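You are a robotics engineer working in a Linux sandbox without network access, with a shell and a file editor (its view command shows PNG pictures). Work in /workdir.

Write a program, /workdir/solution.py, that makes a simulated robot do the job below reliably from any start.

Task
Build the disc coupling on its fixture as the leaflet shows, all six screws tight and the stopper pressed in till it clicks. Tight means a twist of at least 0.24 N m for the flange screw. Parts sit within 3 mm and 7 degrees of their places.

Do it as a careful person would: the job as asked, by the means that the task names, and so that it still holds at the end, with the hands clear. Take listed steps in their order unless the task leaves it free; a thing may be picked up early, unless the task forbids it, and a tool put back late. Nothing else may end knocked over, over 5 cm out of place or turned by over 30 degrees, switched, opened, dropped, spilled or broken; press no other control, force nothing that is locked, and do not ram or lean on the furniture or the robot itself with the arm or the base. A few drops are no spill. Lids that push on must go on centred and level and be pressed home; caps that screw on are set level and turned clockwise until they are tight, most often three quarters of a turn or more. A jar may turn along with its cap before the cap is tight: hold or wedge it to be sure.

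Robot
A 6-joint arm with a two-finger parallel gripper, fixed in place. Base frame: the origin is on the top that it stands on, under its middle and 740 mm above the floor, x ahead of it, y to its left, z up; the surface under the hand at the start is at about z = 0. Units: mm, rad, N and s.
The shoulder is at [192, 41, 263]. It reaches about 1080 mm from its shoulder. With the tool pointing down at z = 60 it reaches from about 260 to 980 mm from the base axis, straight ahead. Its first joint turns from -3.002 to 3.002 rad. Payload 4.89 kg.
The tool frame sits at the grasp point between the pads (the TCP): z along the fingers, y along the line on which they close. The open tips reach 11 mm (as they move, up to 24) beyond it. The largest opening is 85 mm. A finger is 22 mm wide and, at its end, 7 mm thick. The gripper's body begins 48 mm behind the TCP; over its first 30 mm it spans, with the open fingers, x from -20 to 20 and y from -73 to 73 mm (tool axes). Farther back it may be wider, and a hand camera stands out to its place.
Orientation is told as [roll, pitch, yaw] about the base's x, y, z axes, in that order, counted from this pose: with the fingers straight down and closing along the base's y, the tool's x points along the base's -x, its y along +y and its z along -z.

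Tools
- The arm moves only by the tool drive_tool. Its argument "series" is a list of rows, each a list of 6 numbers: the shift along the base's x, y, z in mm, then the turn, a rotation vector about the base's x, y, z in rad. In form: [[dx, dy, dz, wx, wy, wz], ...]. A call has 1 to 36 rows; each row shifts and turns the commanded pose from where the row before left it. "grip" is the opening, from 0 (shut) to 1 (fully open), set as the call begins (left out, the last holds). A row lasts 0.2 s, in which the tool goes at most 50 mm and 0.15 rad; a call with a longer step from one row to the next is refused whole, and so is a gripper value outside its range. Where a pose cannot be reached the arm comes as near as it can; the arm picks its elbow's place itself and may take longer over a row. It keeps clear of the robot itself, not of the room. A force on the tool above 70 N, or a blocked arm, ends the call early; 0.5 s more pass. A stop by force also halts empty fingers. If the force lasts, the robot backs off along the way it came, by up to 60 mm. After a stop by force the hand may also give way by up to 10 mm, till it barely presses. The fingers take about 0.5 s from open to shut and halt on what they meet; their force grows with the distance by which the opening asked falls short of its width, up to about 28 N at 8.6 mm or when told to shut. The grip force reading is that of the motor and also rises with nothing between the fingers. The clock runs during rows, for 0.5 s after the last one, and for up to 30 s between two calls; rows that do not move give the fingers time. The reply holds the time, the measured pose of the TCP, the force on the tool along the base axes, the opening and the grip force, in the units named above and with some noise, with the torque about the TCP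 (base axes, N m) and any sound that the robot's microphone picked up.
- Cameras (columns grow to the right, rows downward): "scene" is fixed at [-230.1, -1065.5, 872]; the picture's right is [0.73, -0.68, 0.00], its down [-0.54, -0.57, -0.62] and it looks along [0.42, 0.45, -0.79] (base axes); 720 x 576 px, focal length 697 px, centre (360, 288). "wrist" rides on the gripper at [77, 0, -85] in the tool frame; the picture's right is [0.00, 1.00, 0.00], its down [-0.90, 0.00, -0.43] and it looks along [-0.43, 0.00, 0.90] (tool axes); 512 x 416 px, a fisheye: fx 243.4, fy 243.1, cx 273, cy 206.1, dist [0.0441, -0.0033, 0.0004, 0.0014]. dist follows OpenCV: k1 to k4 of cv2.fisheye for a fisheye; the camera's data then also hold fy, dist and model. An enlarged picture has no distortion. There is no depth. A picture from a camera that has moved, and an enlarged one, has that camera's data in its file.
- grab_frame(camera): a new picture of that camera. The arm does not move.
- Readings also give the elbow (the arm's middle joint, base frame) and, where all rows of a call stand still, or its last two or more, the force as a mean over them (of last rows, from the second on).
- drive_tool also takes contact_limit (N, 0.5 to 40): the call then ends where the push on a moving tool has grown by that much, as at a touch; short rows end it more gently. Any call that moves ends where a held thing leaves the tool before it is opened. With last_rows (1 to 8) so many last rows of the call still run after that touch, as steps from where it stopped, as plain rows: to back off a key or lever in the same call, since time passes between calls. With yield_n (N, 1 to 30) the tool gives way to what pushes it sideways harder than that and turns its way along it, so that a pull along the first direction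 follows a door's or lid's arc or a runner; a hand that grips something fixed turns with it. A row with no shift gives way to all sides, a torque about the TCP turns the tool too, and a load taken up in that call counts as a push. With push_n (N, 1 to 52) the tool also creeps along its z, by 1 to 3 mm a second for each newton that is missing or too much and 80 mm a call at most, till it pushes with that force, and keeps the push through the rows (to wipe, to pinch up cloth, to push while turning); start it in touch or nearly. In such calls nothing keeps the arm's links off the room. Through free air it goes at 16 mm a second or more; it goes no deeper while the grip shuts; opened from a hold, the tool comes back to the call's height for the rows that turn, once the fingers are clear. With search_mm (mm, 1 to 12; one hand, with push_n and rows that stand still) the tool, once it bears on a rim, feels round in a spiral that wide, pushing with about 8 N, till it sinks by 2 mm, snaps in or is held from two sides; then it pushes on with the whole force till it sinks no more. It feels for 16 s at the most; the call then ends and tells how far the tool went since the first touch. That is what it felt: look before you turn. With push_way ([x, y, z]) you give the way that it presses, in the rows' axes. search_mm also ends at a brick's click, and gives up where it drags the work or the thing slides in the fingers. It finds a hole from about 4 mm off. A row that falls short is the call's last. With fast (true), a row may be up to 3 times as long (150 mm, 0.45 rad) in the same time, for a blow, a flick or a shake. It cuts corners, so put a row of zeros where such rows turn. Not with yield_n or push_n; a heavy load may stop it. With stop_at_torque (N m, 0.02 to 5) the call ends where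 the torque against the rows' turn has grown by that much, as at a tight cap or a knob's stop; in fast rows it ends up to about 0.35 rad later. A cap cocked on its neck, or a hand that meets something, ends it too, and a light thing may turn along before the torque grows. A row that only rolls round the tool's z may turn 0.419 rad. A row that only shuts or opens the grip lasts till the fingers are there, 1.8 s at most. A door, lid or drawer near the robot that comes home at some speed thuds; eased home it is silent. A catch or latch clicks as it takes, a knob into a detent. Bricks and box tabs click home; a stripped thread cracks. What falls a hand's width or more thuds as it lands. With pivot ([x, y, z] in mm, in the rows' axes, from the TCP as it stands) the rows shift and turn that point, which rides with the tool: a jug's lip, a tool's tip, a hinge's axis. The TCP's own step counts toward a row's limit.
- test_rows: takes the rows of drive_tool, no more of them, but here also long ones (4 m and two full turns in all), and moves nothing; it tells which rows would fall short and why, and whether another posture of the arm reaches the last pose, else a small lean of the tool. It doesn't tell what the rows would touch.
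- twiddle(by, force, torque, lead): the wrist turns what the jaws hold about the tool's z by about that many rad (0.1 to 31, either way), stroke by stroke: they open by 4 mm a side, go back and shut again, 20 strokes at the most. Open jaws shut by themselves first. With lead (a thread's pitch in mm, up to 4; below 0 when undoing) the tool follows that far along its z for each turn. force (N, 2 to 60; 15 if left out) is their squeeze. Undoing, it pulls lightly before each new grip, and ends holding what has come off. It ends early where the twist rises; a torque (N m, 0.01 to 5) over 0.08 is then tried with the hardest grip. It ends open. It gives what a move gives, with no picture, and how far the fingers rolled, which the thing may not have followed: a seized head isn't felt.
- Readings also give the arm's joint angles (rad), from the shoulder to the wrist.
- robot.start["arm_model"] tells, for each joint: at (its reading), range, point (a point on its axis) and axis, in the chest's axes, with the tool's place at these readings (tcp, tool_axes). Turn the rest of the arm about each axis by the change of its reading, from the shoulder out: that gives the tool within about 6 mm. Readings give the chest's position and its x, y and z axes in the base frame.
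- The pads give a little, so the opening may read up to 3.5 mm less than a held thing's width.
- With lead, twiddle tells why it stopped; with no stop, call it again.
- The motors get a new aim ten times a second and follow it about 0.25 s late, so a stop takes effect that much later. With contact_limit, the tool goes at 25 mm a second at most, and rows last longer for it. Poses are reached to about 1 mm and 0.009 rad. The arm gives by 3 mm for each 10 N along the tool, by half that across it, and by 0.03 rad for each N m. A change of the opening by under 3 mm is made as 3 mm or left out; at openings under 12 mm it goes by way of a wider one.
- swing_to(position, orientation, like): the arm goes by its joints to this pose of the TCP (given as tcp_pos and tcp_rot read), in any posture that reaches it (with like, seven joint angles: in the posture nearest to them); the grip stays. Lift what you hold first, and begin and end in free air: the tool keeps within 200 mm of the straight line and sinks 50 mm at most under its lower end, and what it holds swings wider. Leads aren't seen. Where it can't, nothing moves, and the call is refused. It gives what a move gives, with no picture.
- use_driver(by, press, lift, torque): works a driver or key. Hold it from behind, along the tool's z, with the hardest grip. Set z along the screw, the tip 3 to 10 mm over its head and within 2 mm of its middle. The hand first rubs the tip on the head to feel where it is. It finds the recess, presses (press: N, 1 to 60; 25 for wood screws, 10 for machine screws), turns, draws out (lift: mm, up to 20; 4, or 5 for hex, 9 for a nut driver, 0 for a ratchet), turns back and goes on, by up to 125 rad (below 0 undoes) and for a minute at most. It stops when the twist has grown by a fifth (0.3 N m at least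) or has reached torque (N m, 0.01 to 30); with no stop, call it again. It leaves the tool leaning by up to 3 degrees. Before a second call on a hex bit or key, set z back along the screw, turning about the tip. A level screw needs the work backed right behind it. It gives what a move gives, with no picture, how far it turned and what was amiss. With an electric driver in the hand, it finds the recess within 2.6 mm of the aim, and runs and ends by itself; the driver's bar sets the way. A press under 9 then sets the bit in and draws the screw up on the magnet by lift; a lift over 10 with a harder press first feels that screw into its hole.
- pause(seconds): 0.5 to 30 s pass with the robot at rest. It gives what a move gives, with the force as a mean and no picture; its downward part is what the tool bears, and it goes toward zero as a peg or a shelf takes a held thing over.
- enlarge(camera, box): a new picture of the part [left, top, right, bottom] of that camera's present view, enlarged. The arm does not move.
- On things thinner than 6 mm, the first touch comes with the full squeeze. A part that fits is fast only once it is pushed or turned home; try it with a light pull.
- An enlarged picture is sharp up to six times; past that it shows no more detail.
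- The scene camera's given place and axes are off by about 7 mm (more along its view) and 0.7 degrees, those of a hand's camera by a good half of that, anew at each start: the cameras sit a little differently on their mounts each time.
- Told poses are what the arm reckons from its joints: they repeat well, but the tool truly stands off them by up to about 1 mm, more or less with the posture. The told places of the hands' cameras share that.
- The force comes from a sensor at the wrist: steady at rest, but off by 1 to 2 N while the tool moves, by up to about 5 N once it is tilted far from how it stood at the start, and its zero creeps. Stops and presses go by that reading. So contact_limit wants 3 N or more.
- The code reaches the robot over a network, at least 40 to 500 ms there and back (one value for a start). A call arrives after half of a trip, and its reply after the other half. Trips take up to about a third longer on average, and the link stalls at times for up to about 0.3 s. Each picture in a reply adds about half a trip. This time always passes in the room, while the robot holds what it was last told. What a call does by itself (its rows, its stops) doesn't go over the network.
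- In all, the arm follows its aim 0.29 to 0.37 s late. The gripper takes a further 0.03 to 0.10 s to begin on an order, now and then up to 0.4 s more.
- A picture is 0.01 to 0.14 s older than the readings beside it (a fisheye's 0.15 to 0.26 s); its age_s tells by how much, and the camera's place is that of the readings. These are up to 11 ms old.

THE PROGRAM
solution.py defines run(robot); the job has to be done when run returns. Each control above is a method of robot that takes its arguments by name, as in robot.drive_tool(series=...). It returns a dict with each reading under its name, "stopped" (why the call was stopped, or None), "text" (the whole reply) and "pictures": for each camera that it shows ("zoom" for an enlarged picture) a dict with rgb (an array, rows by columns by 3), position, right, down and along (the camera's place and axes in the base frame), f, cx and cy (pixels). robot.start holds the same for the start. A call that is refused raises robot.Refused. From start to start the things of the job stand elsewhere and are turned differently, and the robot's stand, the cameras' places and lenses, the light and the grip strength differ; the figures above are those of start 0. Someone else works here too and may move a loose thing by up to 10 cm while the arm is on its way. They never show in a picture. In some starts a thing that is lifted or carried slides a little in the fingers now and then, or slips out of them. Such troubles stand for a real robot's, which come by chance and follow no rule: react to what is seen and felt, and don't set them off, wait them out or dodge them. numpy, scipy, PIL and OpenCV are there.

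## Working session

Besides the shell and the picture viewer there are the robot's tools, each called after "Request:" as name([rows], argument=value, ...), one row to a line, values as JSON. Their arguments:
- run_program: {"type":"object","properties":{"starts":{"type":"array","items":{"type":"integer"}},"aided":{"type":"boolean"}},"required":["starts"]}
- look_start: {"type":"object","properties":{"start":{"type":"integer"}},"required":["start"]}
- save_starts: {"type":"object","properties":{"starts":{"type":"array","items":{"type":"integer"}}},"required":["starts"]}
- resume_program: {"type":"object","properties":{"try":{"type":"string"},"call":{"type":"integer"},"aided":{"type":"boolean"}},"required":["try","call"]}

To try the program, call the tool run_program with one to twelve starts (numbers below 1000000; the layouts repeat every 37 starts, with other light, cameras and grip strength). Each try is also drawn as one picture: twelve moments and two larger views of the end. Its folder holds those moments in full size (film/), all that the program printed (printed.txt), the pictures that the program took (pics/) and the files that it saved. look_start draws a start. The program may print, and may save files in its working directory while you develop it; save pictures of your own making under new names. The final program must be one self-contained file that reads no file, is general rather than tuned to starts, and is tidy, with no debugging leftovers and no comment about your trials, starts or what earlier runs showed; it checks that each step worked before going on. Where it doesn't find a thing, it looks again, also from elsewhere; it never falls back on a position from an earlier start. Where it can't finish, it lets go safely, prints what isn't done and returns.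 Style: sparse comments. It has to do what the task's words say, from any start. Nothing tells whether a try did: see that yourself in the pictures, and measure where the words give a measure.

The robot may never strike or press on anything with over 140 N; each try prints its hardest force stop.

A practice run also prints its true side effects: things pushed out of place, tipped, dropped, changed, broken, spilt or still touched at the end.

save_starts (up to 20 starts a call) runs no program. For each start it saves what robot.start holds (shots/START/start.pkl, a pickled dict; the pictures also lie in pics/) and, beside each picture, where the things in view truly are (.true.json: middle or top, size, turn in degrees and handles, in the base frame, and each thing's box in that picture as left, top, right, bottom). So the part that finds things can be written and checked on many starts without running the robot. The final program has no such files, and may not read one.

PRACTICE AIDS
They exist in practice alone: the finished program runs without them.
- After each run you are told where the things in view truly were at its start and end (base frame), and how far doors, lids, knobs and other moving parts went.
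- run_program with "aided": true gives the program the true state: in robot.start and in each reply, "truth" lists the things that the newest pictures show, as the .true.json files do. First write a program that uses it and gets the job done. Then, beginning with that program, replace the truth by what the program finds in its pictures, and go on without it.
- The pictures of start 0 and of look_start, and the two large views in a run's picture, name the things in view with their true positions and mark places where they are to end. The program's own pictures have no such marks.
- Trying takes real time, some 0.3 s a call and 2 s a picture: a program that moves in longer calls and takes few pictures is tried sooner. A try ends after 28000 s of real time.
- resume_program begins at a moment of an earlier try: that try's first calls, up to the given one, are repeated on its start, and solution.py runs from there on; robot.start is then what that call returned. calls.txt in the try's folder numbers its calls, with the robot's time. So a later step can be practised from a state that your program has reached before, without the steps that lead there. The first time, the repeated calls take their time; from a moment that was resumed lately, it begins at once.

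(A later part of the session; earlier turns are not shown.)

```bash
cd /workdir && ls && wc -l src/* && cat dev/build.sh; ls dev
```

```text
__pycache__
dev
pics
runs
shots
solution.py
src
start0
v
  251 src/a_geom.py
  248 src/b_shapes.py
  224 src/c_vision.py
  134 src/d_arm.py
  258 src/e_survey.py
  238 src/f_plan.py
  342 src/g_bench.py
  389 src/h_job.py
 2084 total
cd /workdir; cat src/*.py > solution.py; [ "$1" = final ] || cat dev/tap.py "$@" >> solution.py; python3 -m py_compile solution.py && wc -l solution.py
ba.json
ba.py
ba1.py
ba2.py
ba3.py
build.sh
cal0.py
dbg.py
e1.py
e10.py
e2.py
e3.py
e4.py
e5.py
e6.py
e7.py
e8.py
e9.py
e_common.py
exp.sh
flt.sh
ld.py
lg.py
lib.py
mk.sh
mock.py
mont.py
rec.py
sm.py
sub.py
t1.py
t10.py
t11.py
t12.py
t13.py
t14.py
t15.py
t16.py
t17.py
t18.py
t19.py
t2.py
t20.py
t3.py
t4.py
t5.py
t6.py
t7.py
t8.py
t9.py
tap.py
tg.py
x0.py
```

```bash
cd /workdir && cat src/a_geom.py src/b_shapes.py
```

```text
from collections import namedtuple
from functools import cached_property, lru_cache

import cv2
import numpy as np
from scipy import ndimage
from scipy.spatial.transform import Rotation

UP = np.array([0.0, 0.0, 1.0])
TAU = 2 * np.pi
UNSEEN, MAT, GREY, DARK, WARM, BLUE, RED = range(7)


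# ---------------------------------------------------------------- geometry

def unit(v):
    v = np.asarray(v, float)
    return v / np.maximum(np.linalg.norm(v, axis=-1, keepdims=True), 1e-12)


def norm(v):
    return float(np.linalg.norm(v))


def wrap(a, period=TAU):
    return (a + period / 2) % period - period / 2


def heading(a):
    return np.array([np.cos(a), np.sin(a), 0.0])


def azimuth(v):
    return float(np.arctan2(v[1], v[0]))


def angle(a, b):
    return float(np.arccos(np.clip(unit(a) @ unit(b), -1, 1)))


def turn(w):
    return cv2.Rodrigues(np.asarray(w, float).reshape(3, 1))[0]


def turn_of(R):
    return Rotation.from_matrix(R).as_rotvec()


def swing(a, b):
    """The shortest rotation that takes direction a to direction b."""
    axis = np.cross(a, b)
    if norm(axis) < 1e-9:
        axis = np.cross(a, [0.6, 0.8, 0.0])
    return turn(unit(axis) * angle(a, b))


def frame(t, R=None):
    T = np.eye(4)
    T[:3, 3] = t
    if R is not None:
        T[:3, :3] = R
    return T


def flat(x, y, z=0.0, yaw=0.0):
    return frame([x, y, z], turn(UP * yaw))


def inv(T):
    return frame(-T[:3, :3].T @ T[:3, 3], T[:3, :3].T)


def carry(T, P):
    return np.asarray(P, float) @ T[:3, :3].T + T[:3, 3]


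def shifted(T, d):
    return frame(T[:3, 3] + d, T[:3, :3])


def nudged(T, d):
    return frame(T[:3, 3] + d[:3], turn(d[3:]) @ T[:3, :3])


def gap(A, B):
    """The shift and turn from pose A to pose B."""
    return np.r_[B[:3, 3] - A[:3, 3], turn_of(B[:3, :3] @ A[:3, :3].T)]


def yaw_of(T):
    return azimuth(T[:3, 0])


def tilt_of(T):
    return angle(T[:3, 2], UP)


# ---------------------------------------------------------------- shapes

def ring(r, z, n=16):
    return np.array([r * heading(k * TAU / n) + z * UP for k in range(n)])


def circle(r, c=(0.0, 0.0)):
    return lambda x, y: np.hypot(x - c[0], y - c[1]) - r


def rectangle(hx, hy, c=(0.0, 0.0)):
    def dist(x, y):
        a, b = np.abs(x - c[0]) - hx, np.abs(y - c[1]) - hy
        return np.hypot(np.maximum(a, 0), np.maximum(b, 0)) + np.minimum(np.maximum(a, b), 0)
    return dist


def pierced(outer, holes):
    return lambda x, y: np.maximum(outer(x, y), -np.min([h(x, y) for h in holes], axis=0))


def box_corners(lo, hi):
    return np.stack(np.meshgrid(*zip(lo, hi)), -1).reshape(-1, 3)


def silhouette(centres, r, eye, step):
    """The outline of the hull of some balls: points, their directions and their weights."""
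    along = unit(centres.mean(0) - eye)
    out = ring(1, 0, 48) @ swing(UP, along).T
    a, b = out @ (centres - eye).T, (centres - eye) @ along
    spread = np.arctan2(a, b) + np.arcsin(np.minimum(r / np.hypot(a, b), 1))
    widest = spread.max(1, keepdims=True)
    P = centres[spread.argmax(1)] + r * (out * np.cos(widest) - along * np.sin(widest))
    sides = np.roll(P, -1, 0) - P
    ends = np.cumsum(np.linalg.norm(sides, axis=1))
    s = np.arange(step / 2, ends[-1], step)
    k = np.searchsorted(ends, s)
    return (P + sides)[k] - unit(sides[k]) * (ends[k] - s)[:, None], unit(sides[k]), np.ones(len(s))


class Shape:
    """Prisms for contact and hiding, and the edges that show in a picture."""

    def __init__(self, step=1.5):
        self.step = step
        self.prisms, self.walls, self.cushions = [], [], []
        self.edges = np.zeros((0, 11))

    def mark(self, points, colour):
        self.marks, self.colour = points, colour

    def prism(self, outline, z0, z1, half, c=(0.0, 0.0)):
        lo = np.array([c[0] - half[0], c[1] - half[1], z0])
        hi = np.array([c[0] + half[0], c[1] + half[1], z1])
        self.prisms.append((outline, lo, hi))

    def rod(self, r, z0, z1, c=(0.0, 0.0), bore=0.0):
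        outline = pierced(circle(r, c), [circle(bore, c)]) if bore else circle(r, c)
        self.prism(outline, z0, z1, (r, r), c)

    def edge(self, P, side, face, fillet=0.0, weight=1.0):
        """Points where two faces meet; a fillet below 0 marks a border of colour."""
        P = np.atleast_2d(P)
        columns = [P] + [np.broadcast_to(v, P.shape) for v in (side, face)]
        self.edges = np.vstack([self.edges, np.column_stack(columns + [[fillet] * len(P), [weight] * len(P)])])

    def line(self, a, b, side, face, fillet=0.0, weight=1.0):
        n = max(3, int(norm(np.subtract(a, b)) / self.step))
        self.edge(np.linspace(a, b, 2 * n + 1)[1::2], side, face, fillet, weight)

    def rim(self, r, z, c=(0.0, 0.0), face=1, fillet=0.0, weight=1.0, arc=(0.0, TAU)):
        """A round edge; r below 0 is the rim of a hole."""
        n = max(4, int((arc[1] - arc[0]) * max(abs(r) / self.step, 5)))
        a = np.linspace(*arc, 2 * n + 1)[1::2]
        out = np.column_stack([np.cos(a), np.sin(a), 0 * a])
        self.edge(out * abs(r) + [c[0], c[1], z], out * np.sign(r), face * UP, fillet, weight)

    def wall(self, r, z0, z1, c=(0.0, 0.0)):
        self.walls.append((r, np.linspace(z0, z1, max(3, int((z1 - z0) / self.step))), c))

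    def block(self, hx, hy, z0, z1, fillet=0.0, c=(0.0, 0.0)):
        self.prism(rectangle(hx, hy, c), z0, z1, (hx, hy), c)
        for k in range(4):
            out, along = heading(k * TAU / 4), heading((k + 1) * TAU / 4)
            mid = out * [hx, hy, 0] + [c[0], c[1], 0]
            half = along * [hx, hy, 0]
            short = half - along * (fillet + 0.5)
            self.line(mid - short + UP * z1, mid + short + UP * z1, out, UP, fillet)
            self.line(mid - short + UP * z0, mid + short + UP * z0, out, -UP, fillet, 1.0 if z0 else 0.3)
            self.line(mid + half + UP * (z0 + fillet), mid + half + UP * (z1 - fillet), out, along, fillet)

    def cushion(self, half, r, z):
        """A box round the z axis with all its edges rounded."""
        for k in range(3):
            h = np.array(half) - 0.45 * r * (np.arange(3) != k)
            self.prism(rectangle(*h[:2]), z - h[2], z + h[2], h[:2])
        self.cushions.append((box_corners(r - np.array(half), np.array(half) - r) + UP * z, r))

    def close(self):
        self.lo = np.min([p[1] for p in self.prisms], axis=0)
        self.hi = np.max([p[2] for p in self.prisms], axis=0)
        self.middle, self.radius = (self.lo + self.hi) / 2, norm(self.hi - self.lo) / 2
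        return self

    def distance(self, P):
        best = np.full(P.shape[:-1], np.inf)
        for outline, lo, hi in self.prisms:
            a = outline(P[..., 0], P[..., 1])
            b = np.maximum(lo[2] - P[..., 2], P[..., 2] - hi[2])
            d = np.hypot(np.maximum(a, 0), np.maximum(b, 0)) + np.minimum(np.maximum(a, b), 0)
            best = np.minimum(best, d)
        return best

    def hides(self, P, eye, grow):
        hidden = np.zeros(len(P), bool)
        ray = eye - P
        ray[np.abs(ray) < 1e-9] = 1e-9
        for outline, lo, hi in self.prisms:
            a, b = (lo - grow - P) / ray, (hi + grow - P) / ray
            t0 = np.maximum(np.minimum(a, b).max(1), 0)
            t1 = np.minimum(np.maximum(a, b).min(1), 1)
            k = np.flatnonzero((t1 > t0) & ~hidden)
            if len(k):
                t = t0[k, None] + (t1 - t0)[k, None] * np.linspace(0, 1, 14)
                Q = P[k, None] + t[..., None] * ray[k, None]
                hidden[k] = (outline(Q[..., 0], Q[..., 1]) < grow).any(1)
        return hidden

    def outline(self, eye):
        """Edge points, their directions and their weights as seen from eye."""
        P, side, face = self.edges[:, :3], self.edges[:, 3:6], self.edges[:, 6:9]
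        fillet, weight = self.edges[:, 9], self.edges[:, 10]
        to_eye = unit(eye - P)
        s, f = (side * to_eye).sum(1), (face * to_eye).sum(1)
        crease = (s > 0) & (f > 0)
        bulge = np.where(crease[:, None], unit(side + face),
                         unit(side * np.abs(f)[:, None] + face * np.abs(s)[:, None]))
        inset = np.maximum(fillet, 0)[:, None] * (bulge - side - face)
        weight = np.where(fillet < 0, weight * (f > 0.15),
                          weight * np.where(crease, 0.35, 1.0) * (np.maximum(s, f) > 0.03))
        P, way, weight = [P], [np.cross(side, face)], [weight]
        for r, zs, c in self.walls:
            d = eye[:2] - c
            for sign in (-1, 1):
                a = azimuth(d) + sign * np.arccos(min(r / max(norm(d), 1e-6), 1))
                P.append(heading(a) * r + [c[0], c[1], 0] + zs[:, None] * UP)
                way.append(np.tile(UP, (len(zs), 1)))
                weight.append(np.full(len(zs), min(1.0, max(0.0, 3 * (norm(d) - 2 * r) / norm(eye)))))
        P, way, weight = np.vstack(P), np.vstack(way), np.concatenate(weight)
        seen = weight > 0
        seen[seen] = ~self.hides(P[seen] + 0.8 * unit(eye - P[seen]), eye, -0.3)
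        P[:len(inset)] += inset
        found = [(P[seen], way[seen], weight[seen])] + [silhouette(*c, eye, self.step) for c in self.cushions]
        return [np.concatenate(part) for part in zip(*found)]


# ---------------------------------------------------------------- the kit

BOLT_CIRCLE = 35.0
SHANK = 27.3
HEAD_TOP = 8.0
KEY_GRIP = 98.6


def bolt(k):
    """Place of hole k of six; the even ones are in line with the fixture's pin."""
    return BOLT_CIRCLE * heading(k * TAU / 6)


def hub_shape(flange, tapped):
    """Notches at the even places, holes at the odd ones."""
    s, holes = Shape(1.5), []
    s.mark(ring(23, flange), GREY if tapped else BLUE)
    for k in range(3):
        a = k * TAU / 3
        out, across, c = heading(a), heading(a + TAU / 4), bolt(2 * k + 1)[:2]
        s.rim(-6.55, flange, c, fillet=0.3)
        if tapped:
            s.rim(-4.5, flange - 3.8, c, fillet=0.3, weight=0.5)
        else:
            s.rim(-6.6, 0, c, face=-1, weight=0.3)
        for z, face, weight in ((flange, 1, 1.0), (0, -1, 0.3)):
            s.rim(46, z, (0, 0), face, 0.5, weight, (a + 0.3, a + TAU / 3 - 0.3))
            s.rim(-10.05, z, out[:2] * 37, face, 0.5, weight, (a + TAU / 4, a + 3 * TAU / 4))
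            for side in (-across, across):
                s.line(out * 37.5 + side * 10.1 + UP * z, out * 41.5 + side * 10.2 + UP * z,
                       -side, face * UP, 0.5, weight)
        holes += [circle(6.5, c), circle(10, out[:2] * 37), circle(10.3, out[:2] * 43)]
    s.prism(pierced(circle(46), holes), 0, flange, (46, 46))
    s.rod(18, flange, 32, bore=11)
    s.rim(18.05, 32, fillet=1.3)
    s.rim(-11, 32, fillet=1.3)
    s.wall(18.05, flange + 1, 30.5)
    return s.close()


def disc_shape():
    """Brass nuts at the even places, plain holes at the odd ones."""
    s, holes, half = Shape(1.5), [circle(20.9)], 41.4
    s.mark(np.vstack([ring(7.6, 12.2) + bolt(k) for k in (0, 2, 4)]), WARM)
    for k in range(6):
        a = k * TAU / 6
        out, across, c = heading(a + TAU / 12), heading(a + TAU / 3), bolt(k)[:2]
        for z, face in ((12, 1), (8.5, -1)):
            s.line(out * half - across * 17 + UP * z, out * half + across * 17 + UP * z, out, face * UP, 0.3)
            s.rim(11.75, z, heading(a)[:2] * 34.2, face, 0.3, arc=(a - 0.5, a + 0.5))
            if k % 2:
                s.rim(-6.55, z, c, face, 0.3)
        if k % 2:
            holes.append(circle(6.5, c))
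        else:
            s.rim(8.95, 12.2, c, fillet=-1)
            s.rim(-6.4, 12.2, c, fillet=0.3)
            s.rod(9, 0, 12, c)
            s.wall(9, 1, 7.5, c)
    s.rim(-20.9, 12, fillet=0.3)
    s.rim(-20.9, 8.5, face=-1, fillet=0.3)

    def hexagon(x, y):
        across_flats = np.maximum(np.abs(y), np.abs(x) * 0.866 + np.abs(y) * 0.5)
        return np.maximum(across_flats - half, np.hypot(x, y) - 46)
    s.prism(pierced(hexagon, holes), 8.5, 12, (46, 46))
    return s.close()


def bush_shape():
    s = Shape(0.8)
    s.mark(ring(7.8, 13), GREY)
    s.rod(9.5, 3, 13)
    s.rod(6.15, 0, 16, bore=4)
    s.wall(9.53, 3.5, 12.5)
    for face, shoulder, end in ((1, 13, 16), (-1, 3, 0)):
        s.rim(9.53, shoulder, face=face, fillet=0.4)
        s.rim(6.15, end, face=face, fillet=0.8, weight=0.7)
        s.rim(-4.0, end, face=face, fillet=0.5)
    return s.close()


def stopper_shape():
    s = Shape(0.8)
    s.mark(np.vstack([ring(3, 18), ring(10, 18)]), WARM)
    s.rod(13, 8, 18)
    s.rod(9.9, 0, 8)
    s.rim(13, 18, fillet=1.5)
    s.rim(13, 8, face=-1, fillet=0.4)
    s.rim(9.9, 0, face=-1, fillet=1.5)
    s.wall(13, 8.5, 16)
    s.wall(9.9, 2, 8)
    return s.close()


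def screw_shape():
    """The origin is under the flange, z towards the head."""
    s = Shape(0.8)
    s.mark(np.vstack([ring(6.5, 4), ring(3.8, -8), ring(3.8, -22), ring(5.2, HEAD_TOP)]), DARK)
    s.rod(6.5, 1.5, HEAD_TOP)
    s.rod(9, 0, 1.5)
    s.rod(3.8, 1.3 - SHANK, 0)
    s.rod(2.7, -SHANK, 0)
    s.rim(6.47, HEAD_TOP, fillet=0.5, weight=0.7)
    s.rim(-3.3, HEAD_TOP, weight=0.3)
    s.rim(9.0, 1.5, fillet=0.3, weight=0.7)
    s.rim(9.0, 0, face=-1, fillet=0.3)
    s.rim(2.7, -SHANK, face=-1, fillet=0.3, weight=2.0)
    s.wall(6.47, 2, HEAD_TOP - 1)
    s.wall(3.7, 2 - SHANK, -0.5)
    return s.close()


def fixture_shape():
    """The origin is under the mandrel, x towards the brass pin."""
    s = Shape(2.0)
    s.mark(ring(6.5, 34.2) + [38, 0, 0], WARM)
    s.block(51.9, 65.8, 0, 9, 1.0)
    s.rod(25, 9, 20)
    s.rim(24.95, 20, fillet=0.3)
    s.wall(24.95, 10, 19)
    for r, top, c in ((10.0, 47, (0.0, 0.0)), (9.3, 34, (38.0, 0.0))):
        s.rod(r, 9, top - 4, c)
        s.rod(r - 3, 9, top, c)
        s.wall(r, 21, top - 6, c)
        s.rim(r, top, c, fillet=8.0, weight=0.3)
    for c in ((41, 55), (41, -55), (-41, 55), (-41, -55)):
        s.rod(6, 9, 14, c)
        s.rim(5.3, 14, c, fillet=-1, weight=0.3)
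    return s.close()


RACK_HOLES = [np.array([x, y, 23.3]) for x in (-24.0, 24.0) for y in (-48.0, 0.0, 48.0)]
HOLDER_HOLE = np.array([0.0, 0.0, 41.5])


def rack_shape():
    s = Shape(2.0)
    s.mark(ring(35, RACK_HOLES[0][2]), WARM)
    s.block(44, 68, 0, RACK_HOLES[0][2], 0.3)
    for hole in RACK_HOLES:
        s.rim(-4.15, hole[2], hole[:2], fillet=0.3)
    return s.close()


def holder_shape():
    s = Shape(2.0)
    s.mark(ring(24, HOLDER_HOLE[2]), GREY)
    s.block(30, 30, 0, HOLDER_HOLE[2], 0.3)
    s.rim(-4.25, HOLDER_HOLE[2], fillet=0.3)
    return s.close()


def key_shape():
    """The origin is at the tip, x along the handle."""
    s = Shape(1.5)
    s.mark(np.vstack([ring(1, KEY_GRIP + 10) * [30, 3, 1], ring(1, KEY_GRIP) * [35, 8, 1]]), RED)
    s.cushion((36.05, 7.9, 9.9), 5.15, KEY_GRIP)
    s.rod(2.95, 0, KEY_GRIP - 9)
    s.rod(5.0, 74, KEY_GRIP - 9)
    s.wall(2.95, 1, 73)
    s.rim(4.9, 74, face=-1)
    corners = ring(3.4, 0, 6)
    for a, b in zip(corners, np.roll(corners, 1, 0)):
        s.line(a, b, unit(a + b), -UP, weight=3.0)
    return s.close()


SHAPES = {'thick hub': hub_shape(14, True), 'thin hub': hub_shape(8, False), 'disc': disc_shape(),
          'bush': bush_shape(), 'stopper': stopper_shape(), 'screw': screw_shape(),
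          'fixture': fixture_shape(), 'rack': rack_shape(), 'holder': holder_shape(), 'key': key_shape()}


class Thing:
    def __init__(self, kind, T, shape=None):
        self.kind, self.T, self.shape = kind, T, shape or SHAPES[kind]

    @property
    def middle(self):
        return carry(self.T, self.shape.middle)

    @property
    def corners(self):
        return carry(self.T, box_corners(self.shape.lo, self.shape.hi))

    def distance(self, P):
        return self.shape.distance(carry(inv(self.T), P))


# ---------------------------------------------------------------- the hand

MOUNT = frame([76.9, -0.1, -84.8], turn([-0.34895, -0.34957, 1.54337]))
PAD_END = 3.5


def tip_reach(width):
    """How far the finger tips stand beyond the TCP."""
    return PAD_END + np.interp(width, [0, 10, 21, 32, 42, 53, 64, 75, 85.1],
                               [20.4, 20.75, 20.6, 19.85, 18.7, 16.85, 14.4, 11.2, 7.5])


def finger_boxes(width, knuckle=22):
    """Boxes in the tool's frame, each with the room that it is to keep round it."""
    tip, half = tip_reach(width), width / 2
    boxes = [([-11, half, tip - 14], [11, half + 6.6, tip], 0.8),
             ([-11, half, tip - 37.5], [11, half + 6.6, tip - 14], 1.5),
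             ([-8, half + 6, tip - 45], [8, half + 13.5, tip - 9], 1.5),
             ([-19.5, half, tip - 62], [19.5, half + 20, tip - 36], 3.0),
             ([-19.5, max(half - knuckle, 0), -85], [19.5, 45 + 0.66 * half, tip - 55], 5.0)]
    mirrored = [([lo[0], -hi[1], lo[2]], [hi[0], -lo[1], hi[2]], room) for lo, hi, room in boxes]
    return boxes + mirrored + [([-20, -45, -95], [20, 45, -48], 5.0)]


@lru_cache(64)
def hand_shape(width):
    s = Shape()
    for lo, hi, _ in finger_boxes(width, 0):
        half, c = np.subtract(hi, lo)[:2] / 2, np.add(hi, lo)[:2] / 2
        s.prism(rectangle(*half, c), lo[2], hi[2], half, c)
    return s.close()


@lru_cache(64)
def hand_cloud(width):
    """Points on the hand and its cameras, and the room that each is to keep."""
    points, rooms = [np.arange(-205, -85, 20.0)[:, None] * UP], [np.full(6, 52.0)]
    cameras = [([36, -16, -125], [100, 16, -78], 7.0), ([-62, -16, -128], [-36, 16, -74], 7.0)]
    for lo, hi, room in finger_boxes(width) + cameras:
        lines = [np.linspace(a, b, 2 + int((b - a) / (2.2 + 2.2 * room))) for a, b in zip(lo, hi)]
        P = np.stack(np.meshgrid(*lines), -1).reshape(-1, 3)
        points.append(P[(np.isclose(P, lo) | np.isclose(P, hi)).any(1)])
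        rooms.append(np.full(len(points[-1]), room))
    return np.vstack(points), np.concatenate(rooms)


def pad_shape(width):
    """The borders of the pads' pale sides."""
    s, end, out = Shape(1.0), tip_reach(width) - PAD_END, np.array([1.0, 0.0, 0.0])
    for side in (-1, 1):
        inner, outer = side * (width / 2 + 1.6), side * (width / 2 + 6.6)
        for y in (inner, outer):
            s.line([11, y, end - 31], [11, y, end - 2], [0, 1, 0], out, -1)
        for z, weight in ((end - 34.1, 3.0), (end, 0.5)):
            s.line([11, inner + side, z], [11, outer - side, z], UP, out, -1, weight)
    s.prism(rectangle(1, 1), end - 34, end, (1, width / 2 + 7))
    return s.close()
```

```bash
cd /workdir && cat src/c_vision.py src/d_arm.py
```

```text
# ---------------------------------------------------------------- pictures and model fitting

# How far, in pixels, each round of a fit looks for an edge.
FAR, CLOSE = (5, 4, 3, 2, 2, 1.5, 1.5), (8, 6, 5, 4, 3, 2, 2, 1.5, 1.5)


class View:
    """An enlarged wrist picture; mount is where the camera truly sits on the tool."""

    def __init__(self, picture, mount, width):
        self.rgb = np.ascontiguousarray(picture['rgb'][..., :3], np.uint8)
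        self.size = np.array(self.rgb.shape[1::-1])
        self.f = float(picture['f'])
        self.centre = np.array([picture['cx'], picture['cy']], float)
        u, _, v = np.linalg.svd(np.column_stack([picture[k] for k in ('right', 'down', 'along')]))
        self.tool = frame(picture['position'], u @ v) @ inv(MOUNT)
        self.C, self.width = self.tool @ mount, width
        self.hand = Thing('hand', self.tool, hand_shape(width))
        self._maps = {}

    @property
    def eye(self):
        return self.C[:3, 3]

    def project(self, P):
        q = (np.asarray(P, float) - self.eye) @ self.C[:3, :3]
        return q[..., :2] / np.maximum(q[..., 2:], 1e-3) * self.f + self.centre

    def inside(self, uv, margin=0):
        return ((uv >= margin) & (uv <= self.size - 1 - margin)).all(-1)

    def scale(self, point):
        """Pixels to the millimetre at a point."""
        return self.f / np.maximum((point - self.eye) @ self.C[:3, 2], 1.0)

    def hidden(self, P, blockers):
        hidden = np.zeros(len(P), bool)
        lifted = P + 0.8 * unit(self.eye - P)
        for thing in [*blockers, self.hand]:
            local = inv(thing.T)
            hidden |= thing.shape.hides(carry(local, lifted), carry(local, self.eye), 0.4 * (thing is self.hand))
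        return hidden

    @cached_property
    def labels(self):
        """The colour class of each pixel, judged against the green mat."""
        L = np.log(cv2.GaussianBlur(self.rgb.astype(np.float32), (0, 0), 1.5) + 6)
        green, warm, value = L[..., 1] - (L[..., 0] + L[..., 2]) / 2, L[..., 0] - L[..., 2], L.mean(2)
        mat = (green > 0.11) & (green < 0.25) & (np.abs(warm) < 0.3)
        green0, warm0, value0 = (np.median(x[mat]) for x in (green, warm, value)) if mat.mean() > 0.03 \
            else (0.15, 0.0, np.median(value))
        return np.select([(green < -0.25) & (warm > 0.3), warm > warm0 + 0.5, warm < warm0 - 0.5, value < value0 - 0.9,
                          (np.abs(green - green0) < 0.42 * green0) & (np.abs(warm - warm0) < 0.2)],
                         [RED, WARM, BLUE, DARK, MAT], GREY).astype(np.uint8)

    @cached_property
    def open_labels(self):
        """The labels without the part of the picture that the open fingers reach into."""
        v, u = np.mgrid[:self.size[1], :self.size[0]]
        a, b, c = MOUNT[:3, :3].T @ [1.0, 0.0, 0.66]
        return self.labels * (a * (u - self.centre[0]) + b * (v - self.centre[1]) + c * self.f > 0)

    def labels_at(self, P, blockers=()):
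        uv = self.project(P)
        seen = self.inside(uv) & ~self.hidden(P, blockers)
        u, v = np.round(uv * seen[:, None]).astype(int).T
        return self.labels[v, u] * seen

    @cached_property
    def tone(self):
        """The picture with its darks stretched, so that edges count alike in light and shade."""
        return np.sqrt(cv2.GaussianBlur(self.rgb.astype(np.float32), (0, 0), 0.9) + 6) * 20

    def slopes(self):
        dx, dy = (cv2.Sobel(self.tone, cv2.CV_32F, *d, scale=0.125) for d in ((1, 0), (0, 1)))
        return [(a * b).sum(2) for a, b in ((dx, dx), (dx, dy), (dy, dy))]

    @cached_property
    def grain(self):
        xx, _, yy = self.slopes()
        return max(2.0, 3.2 * float(np.sqrt(np.median(xx + yy))))

    def oriented(self, blur):
        """For eight directions, how near each pixel is to an edge that runs across it."""
        if blur not in self._maps:
            (xx, xy, yy), maps = self.slopes(), []
            for a in np.arange(8) * np.pi / 8:
                across = xx * float(np.cos(a) ** 2) + xy * float(np.sin(2 * a)) + yy * float(np.sin(a) ** 2)
                edge = cv2.blur(np.maximum(3 * across - 2 * (xx + yy), 0) / (xx + yy + self.grain ** 2), (3, 3))
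                edge = cv2.dilate(edge, np.ones((2 * blur + 1,) * 2, np.uint8))
                maps.append((cv2.GaussianBlur(edge, (0, 0), 0.5 + 0.6 * blur) * 255).astype(np.uint8))
            self._maps[blur] = np.pad(np.stack(maps), ((0, 0), (1, 1), (1, 1)))
        return self._maps[blur]

    def edge_offsets(self, uv, normal, sigma):
        """For each point, the offset to the likeliest edge along its normal, and that edge's strength."""
        reach = int(3 * sigma) + 3
        s = np.arange(-reach, reach + 1)
        along = normal[:, ::-1] * [-1, 1]
        Q = uv[:, None, None] + s[:, None, None] * normal[:, None, None] + \
            np.array([[-2.0], [0.0], [2.0]]) * along[:, None, None]
        profile = sample(self.tone, Q).mean(2)
        g = np.linalg.norm(profile[:, 2:] - profile[:, :-2], axis=2) / 2
        a, b, c = g[:, :-2], g[:, 1:-1], g[:, 2:]
        peak = (b > a) & (b >= c)
        offset = s[2:-2] + np.where(peak, 0.5 * (a - c) / np.minimum(a - 2 * b + c, -1e-6), 0)
        strength = peak * b ** 2 / (b ** 2 + (0.7 * self.grain) ** 2)
        liking = strength * np.sqrt(b / (b.max(1, keepdims=True) + 1e-6)) * np.exp(-0.5 * (offset / sigma) ** 2)
        best = np.arange(len(uv)), liking.argmax(1)
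        return offset[best], strength[best]


def fisheye(q, dist):
    r = np.maximum(np.linalg.norm(q[..., :2], axis=-1, keepdims=True), 1e-9)
    t = np.arctan2(r, q[..., 2:])
    return q[..., :2] / r * t * (1 + sum(k * t ** (2 * i + 2) for i, k in enumerate(dist)))


def sample(image, uv):
    flat_uv = np.asarray(uv, np.float32).reshape(-1, 2)
    rows = -(-len(flat_uv) // 1024) or 1
    grid = np.resize(flat_uv if len(flat_uv) else np.zeros((1, 2), np.float32), (rows, 1024, 2))
    out = cv2.remap(image, grid, None, cv2.INTER_LINEAR, borderMode=cv2.BORDER_REPLICATE)
    return out.reshape(rows * 1024, -1)[:len(flat_uv)].reshape(np.shape(uv)[:-1] + image.shape[2:])


def traced(view, shapes, T, blockers=()):
    """The visible edge points of things placed in frame T: world points, pixels, normals, weights."""
    found = []
    for thing in shapes:
        pose = T @ thing.T
        P, way, weight = thing.shape.outline(carry(inv(pose), view.eye))
        P, way = carry(pose, P), way @ pose[:3, :3].T
        uv = view.project(P)
        keep = view.inside(uv, 4)
        others = [Thing(o.kind, T @ o.T, o.shape) for o in shapes if o is not thing]
        keep[keep] = ~view.hidden(P[keep], others + list(blockers))
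        along = unit(view.project(P[keep] + 0.1 * way[keep]) - uv[keep])
        found.append((P[keep], uv[keep], along[:, ::-1] * [-1, 1], weight[keep]))
    return [np.concatenate(part) for part in zip(*found)]


def model(kind):
    return [Thing(kind, np.eye(4))]


def search(view, shapes, poses, reach, blockers=(), blur=2, keep=1, ways=np.eye(3)[:2]):
    """Slides each pose along two ways within reach (mm); gives the best as (score, pose)."""
    maps, found = view.oriented(blur), [(0.0, poses[0])]
    for T in poses:
        P, uv, normal, weight = traced(view, shapes, T, blockers)
        if len(P) < 12:
            continue
        middle = P.mean(0)
        every = max(1, len(P) // 160)
        P, uv, normal, weight = P[::every], uv[::every], normal[::every], weight[::every]
        step = 1.2 * blur / view.scale(middle)
        g = np.arange(-np.ceil(reach / step), np.ceil(reach / step) + 1) * step
        d = np.stack(np.meshgrid(g, g), -1).reshape(-1, 2)
        d = d[np.linalg.norm(d, axis=1) <= reach + step]
        slope = np.stack([view.project(P + e) - uv for e in ways])
        at = np.clip(uv + 1.5 + (d @ slope.reshape(2, -1)).reshape(len(d), -1, 2), 0, view.size + 1).astype(int)
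        bins = np.round(np.arctan2(normal[:, 1], normal[:, 0]) * 8 / np.pi).astype(int) % 8
        score = maps[bins, at[..., 1], at[..., 0]] @ weight / (weight.sum() + 3) / 255
        k = score.argmax()
        found.append((float(score[k]), shifted(T, d[k] @ ways)))
    return sorted(found, key=lambda f: -f[0])[:keep]


def measured(view, shapes, T, blockers, sigma):
    """Edge points, their pixels' slopes to a shift, and the offsets, strengths and weights of the edges found."""
    P, uv, normal, weight = traced(view, shapes, T, blockers)
    G = np.column_stack([((view.project(P + 0.01 * e) - uv) * normal).sum(1) / 0.01 for e in np.eye(3)])
    return (P, G, *view.edge_offsets(uv, normal, sigma), weight)


def solved(rows, prior, away, sigma):
    """One robust least-squares step, and the share of the outline that then lies on edges."""
    J, offset, strength, weight = (np.concatenate(part) for part in zip(*rows))
    d = np.zeros(len(away))
    for _ in range(4):
        w = weight * strength / (1 + ((offset - J @ d) / (0.6 * sigma)) ** 2) ** 2
        d = np.linalg.solve(J.T @ (J * w[:, None]) + prior, J.T @ (w * offset) - prior @ away)
    return d, float(weight @ (strength * (np.abs(offset - J @ d) < 2.0)) / (weight.sum() + 3))


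def refine(views, shapes, T, loose, blockers=(), axes=np.eye(3), sigmas=CLOSE):
    """Fits the pose to the pictures' edges; loose is how far it may shift along and turn about the axes."""
    anchor = T
    stiffness = np.kron(np.eye(2), axes.T) / np.maximum(loose, 1e-5)[:, None]
    score = 0.0
    for sigma in sigmas:
        rows = [(np.hstack([G, np.cross(P - T[:3, 3], G)]), *rest)
                for P, G, *rest in (measured(view, shapes, T, blockers, sigma) for view in views)]
        if sum(len(row[1]) for row in rows) < 12:
            return T, 0.0
        d, score = solved(rows, 6.0 * stiffness.T @ stiffness, gap(anchor, T), sigma)
        T = nudged(T, d)
    return T, score


def calibrated(mount, pad_views, sights, sigmas):
    """The camera's mount that best explains the finger pads and the (thing, views) pairs on the table."""
    loose = np.r_[[4.0] * 3, [0.008] * 3, [100.0, 100.0, 1.0] * len(sights)]
    for sigma in sigmas:
        pairs = [(view, -1, Thing('pads', view.tool, pad_shape(view.width))) for view in pad_views]
        pairs += [(view, k, thing) for k, (thing, views) in enumerate(sights) for view in views]
        rows = []
        for view, k, thing in pairs:
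            view.C = view.tool @ mount
            P, G, offset, strength, weight = measured(view, [thing], np.eye(4), (), sigma)
            J, R = np.zeros((len(P), len(loose))), view.tool[:3, :3]
            J[:, :6] = -np.hstack([G @ R, np.cross(P - view.eye, G) @ R])
            if k >= 0:
                J[:, 6 + 3 * k:9 + 3 * k] = np.column_stack([G[:, :2], np.cross(P - thing.T[:3, 3], G)[:, 2]])
            rows.append((J, offset, strength, weight))
        away = np.r_[gap(MOUNT, mount), np.zeros(len(loose) - 6)]
        d, score = solved(rows, np.diag(6.0 / loose ** 2), away, sigma)
        mount = nudged(mount, d[:6])
        for (thing, _), (x, y, yaw) in zip(sights, d[6:].reshape(-1, 3)):
            thing.T = nudged(thing.T, np.array([x, y, 0, 0, 0, yaw]))
    return mount, score


# ---------------------------------------------------------------- the arm

DOWN = np.diag([-1.0, 1.0, -1.0])
FIRST_AXIS = np.array([60.0, 0.0, 263.0])
UPPER_ARM, FOREARM, WRIST_OFFSET, WRIST_LINK, TOOL_LENGTH = 425.0, 392.0, 134.0, 100.0, 242.1
JOINT_LOW = np.array([-2.9, -1.5, 0.16, -1.05, 0.3, -2.98])
JOINT_HIGH = np.array([2.9, 1.85, 2.55, 4.6, 2.84, 2.98])


def solve_arm(T):
    """Joint angles (elbow up) and the centres of elbow and wrist joints, or None out of reach."""
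    x, z = T[:3, 0], T[:3, 2]
    wrist = T[:3, 3] - TOOL_LENGTH * z
    w = wrist - FIRST_AXIS
    if np.hypot(w[0], w[1]) < 2 * WRIST_OFFSET:
        return None
    q1 = azimuth(w) - np.arcsin(WRIST_OFFSET / np.hypot(w[0], w[1]))
    out, side = heading(q1), heading(q1 + TAU / 4)
    link = unit(np.cross(z, side))
    far, high = (w - WRIST_LINK * link) @ out, (w - WRIST_LINK * link)[2]
    bend = (far ** 2 + high ** 2 - UPPER_ARM ** 2 - FOREARM ** 2) / (2 * UPPER_ARM * FOREARM)
    if abs(bend) > 1:
        return None
    q3 = np.arccos(bend)
    q2 = np.arctan2(far, high) - np.arctan2(FOREARM * np.sin(q3), UPPER_ARM + FOREARM * bend)
    q4 = q2 + q3 + np.arctan2(link[2], link @ out)
    q5 = np.arccos(np.clip(z @ side, -1, 1))
    q6 = np.arctan2(np.cross(-link, x) @ z, -link @ x)
    elbow = FIRST_AXIS + UPPER_ARM * (np.sin(q2) * out + np.cos(q2) * UP)
    second = wrist - WRIST_LINK * link
    return np.array([q1, q2, q3, q4, q5, q6]), np.array([elbow, second - WRIST_OFFSET * side, second, wrist])


def allowed(q):
    """Within the joints' ranges, and with the elbow clear of the mast that stands behind the arm."""
    mast = np.interp(q[1], [0.48, 0.72, 0.85, 0.9, 0.95], [-1.87, -2.0, -2.12, -2.22, -2.9])
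    return bool(((q > JOINT_LOW) & (q < JOINT_HIGH)).all() and q[0] > mast)


def reachable(T):
    found = solve_arm(T)
    return found is not None and allowed(found[0])


def rolled(T, a):
    return T @ frame([0, 0, 0], turn(UP * a))


def steps_between(A, B, step, twist):
    """Poses from A to B on a straight line, the last joint turning the way that its range allows."""
    d = B[:3, 3] - A[:3, 3]
    lean = turn_of(swing(A[:3, 2], B[:3, 2])) if angle(A[:3, 2], B[:3, 2]) > 1e-5 else np.zeros(3)
    roll = yaw_of(inv(frame(B[:3, 3], turn(lean) @ A[:3, :3])) @ B)

    def at(t, roll):
        return rolled(frame(A[:3, 3] + t * d, turn(t * lean) @ A[:3, :3]), t * roll)
    joints = [solve_arm(at(t, roll)) for t in np.linspace(0, 1, 2 + int(abs(roll) * 2 + norm(d) / 150))]
    last = np.array([j[0][5] for j in joints if j is not None])
    if len(last) > 1:
        roll += TAU * round((last[-1] - np.unwrap(last)[-1]) / TAU)
    n = int(max(1, np.ceil(norm(d) / step), np.ceil(np.hypot(norm(lean), roll) / twist)))
    return [at(t, roll) for t in np.linspace(0, 1, n + 1)[1:]]


class Arm:
    """Rows move the commanded pose, so that pose (aim) is reckoned beside the measured one (T)."""

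    def __init__(self, robot):
        self.robot = robot
        self.mount, self.heard = MOUNT, ''
        self.lens = robot.start['pictures']['wrist']
        self.read(robot.start)
        self.aim, self.agreed = self.T, 1

    def read(self, reply):
        self.reply = reply
        self.T = frame(reply['tcp_pos'], Rotation.from_euler('xyz', reply['tcp_rot']).as_matrix() @ DOWN)
        self.width = reply['width']
        self.force = np.array(reply.get('mean force', reply['contact_force']), float)
        self.torque = np.array(reply['torque'], float)
        self.roll = reply['joint angles'][-1]
        self.heard += ' '.join(line for line in reply.get('text', '').split('\n') if 'click' in line)
        return reply

    def run(self, poses, free=False, **options):
        """One row to each pose. Gives True when all rows ran."""
        for k in range(0, len(poses), 36):
            rows, aim = [], self.aim
            for T in poses[k:k + 36]:
                row = gap(aim, T)
                row = np.r_[row[:3].round(1), row[3:].round(3)]
                rows.append([float(v) for v in row])
                aim = nudged(aim, row)
            reply = self.read(self.robot.drive_tool(series=rows, **options))
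            options.pop('grip', None)
            self.aim, off = aim, gap(aim, self.T)
            short = reply['stopped'] or 'out of reach' in reply['text']
            if short or 'search_mm' in options:
                self.aim, self.agreed = self.T, 0
            elif 'push_n' in options:
                self.aim, self.agreed = shifted(aim, UP * off[2]), 0
            elif free:
                self.agreed = 1 if norm(off[:3]) > 1.6 or norm(off[3:]) > 0.015 else self.agreed + 1
                self.aim = nudged(aim, off / min(self.agreed, 5))
            if short:
                return False
        return True

    def follow(self, poses, step=45.0, twist=0.14, rest=0, **options):
        path = [self.aim]
        for T in poses:
            path += steps_between(path[-1], T, step, twist)
        return self.run(path[1:] + path[-1:] * rest, **options)

    def grip(self, width, rest=3):
        self.run([self.aim] * rest, grip=float(np.clip(width / 85.1, 0, 1)))

    def zoom(self, points, margin=4.0):
        """An enlarged wrist picture that holds these points, or None if they are out of view."""
        q = carry(inv(self.T @ self.mount), points)
        lens = self.lens
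        uv = fisheye(q, lens['dist']) * [lens['f'], lens['fy']] + [lens['cx'], lens['cy']]
        size = np.array(lens['rgb'].shape[1::-1])
        pad = margin * lens['f'] / np.linalg.norm(q, axis=1).min()
        middle, half = (uv.max(0) + uv.min(0)) / 2, max(np.ptp(uv, axis=0).max() / 2 + pad, 43)
        if not ((middle > 15) & (middle < size - 15)).all():
            return None
        return self.enlarge([*np.maximum(middle - half, 0), *np.minimum(middle + half, size)])

    def enlarge(self, box):
        reply = self.robot.enlarge(camera='wrist', box=[int(round(v)) for v in box])
        return View(reply['pictures']['zoom'], self.mount, self.width)
```

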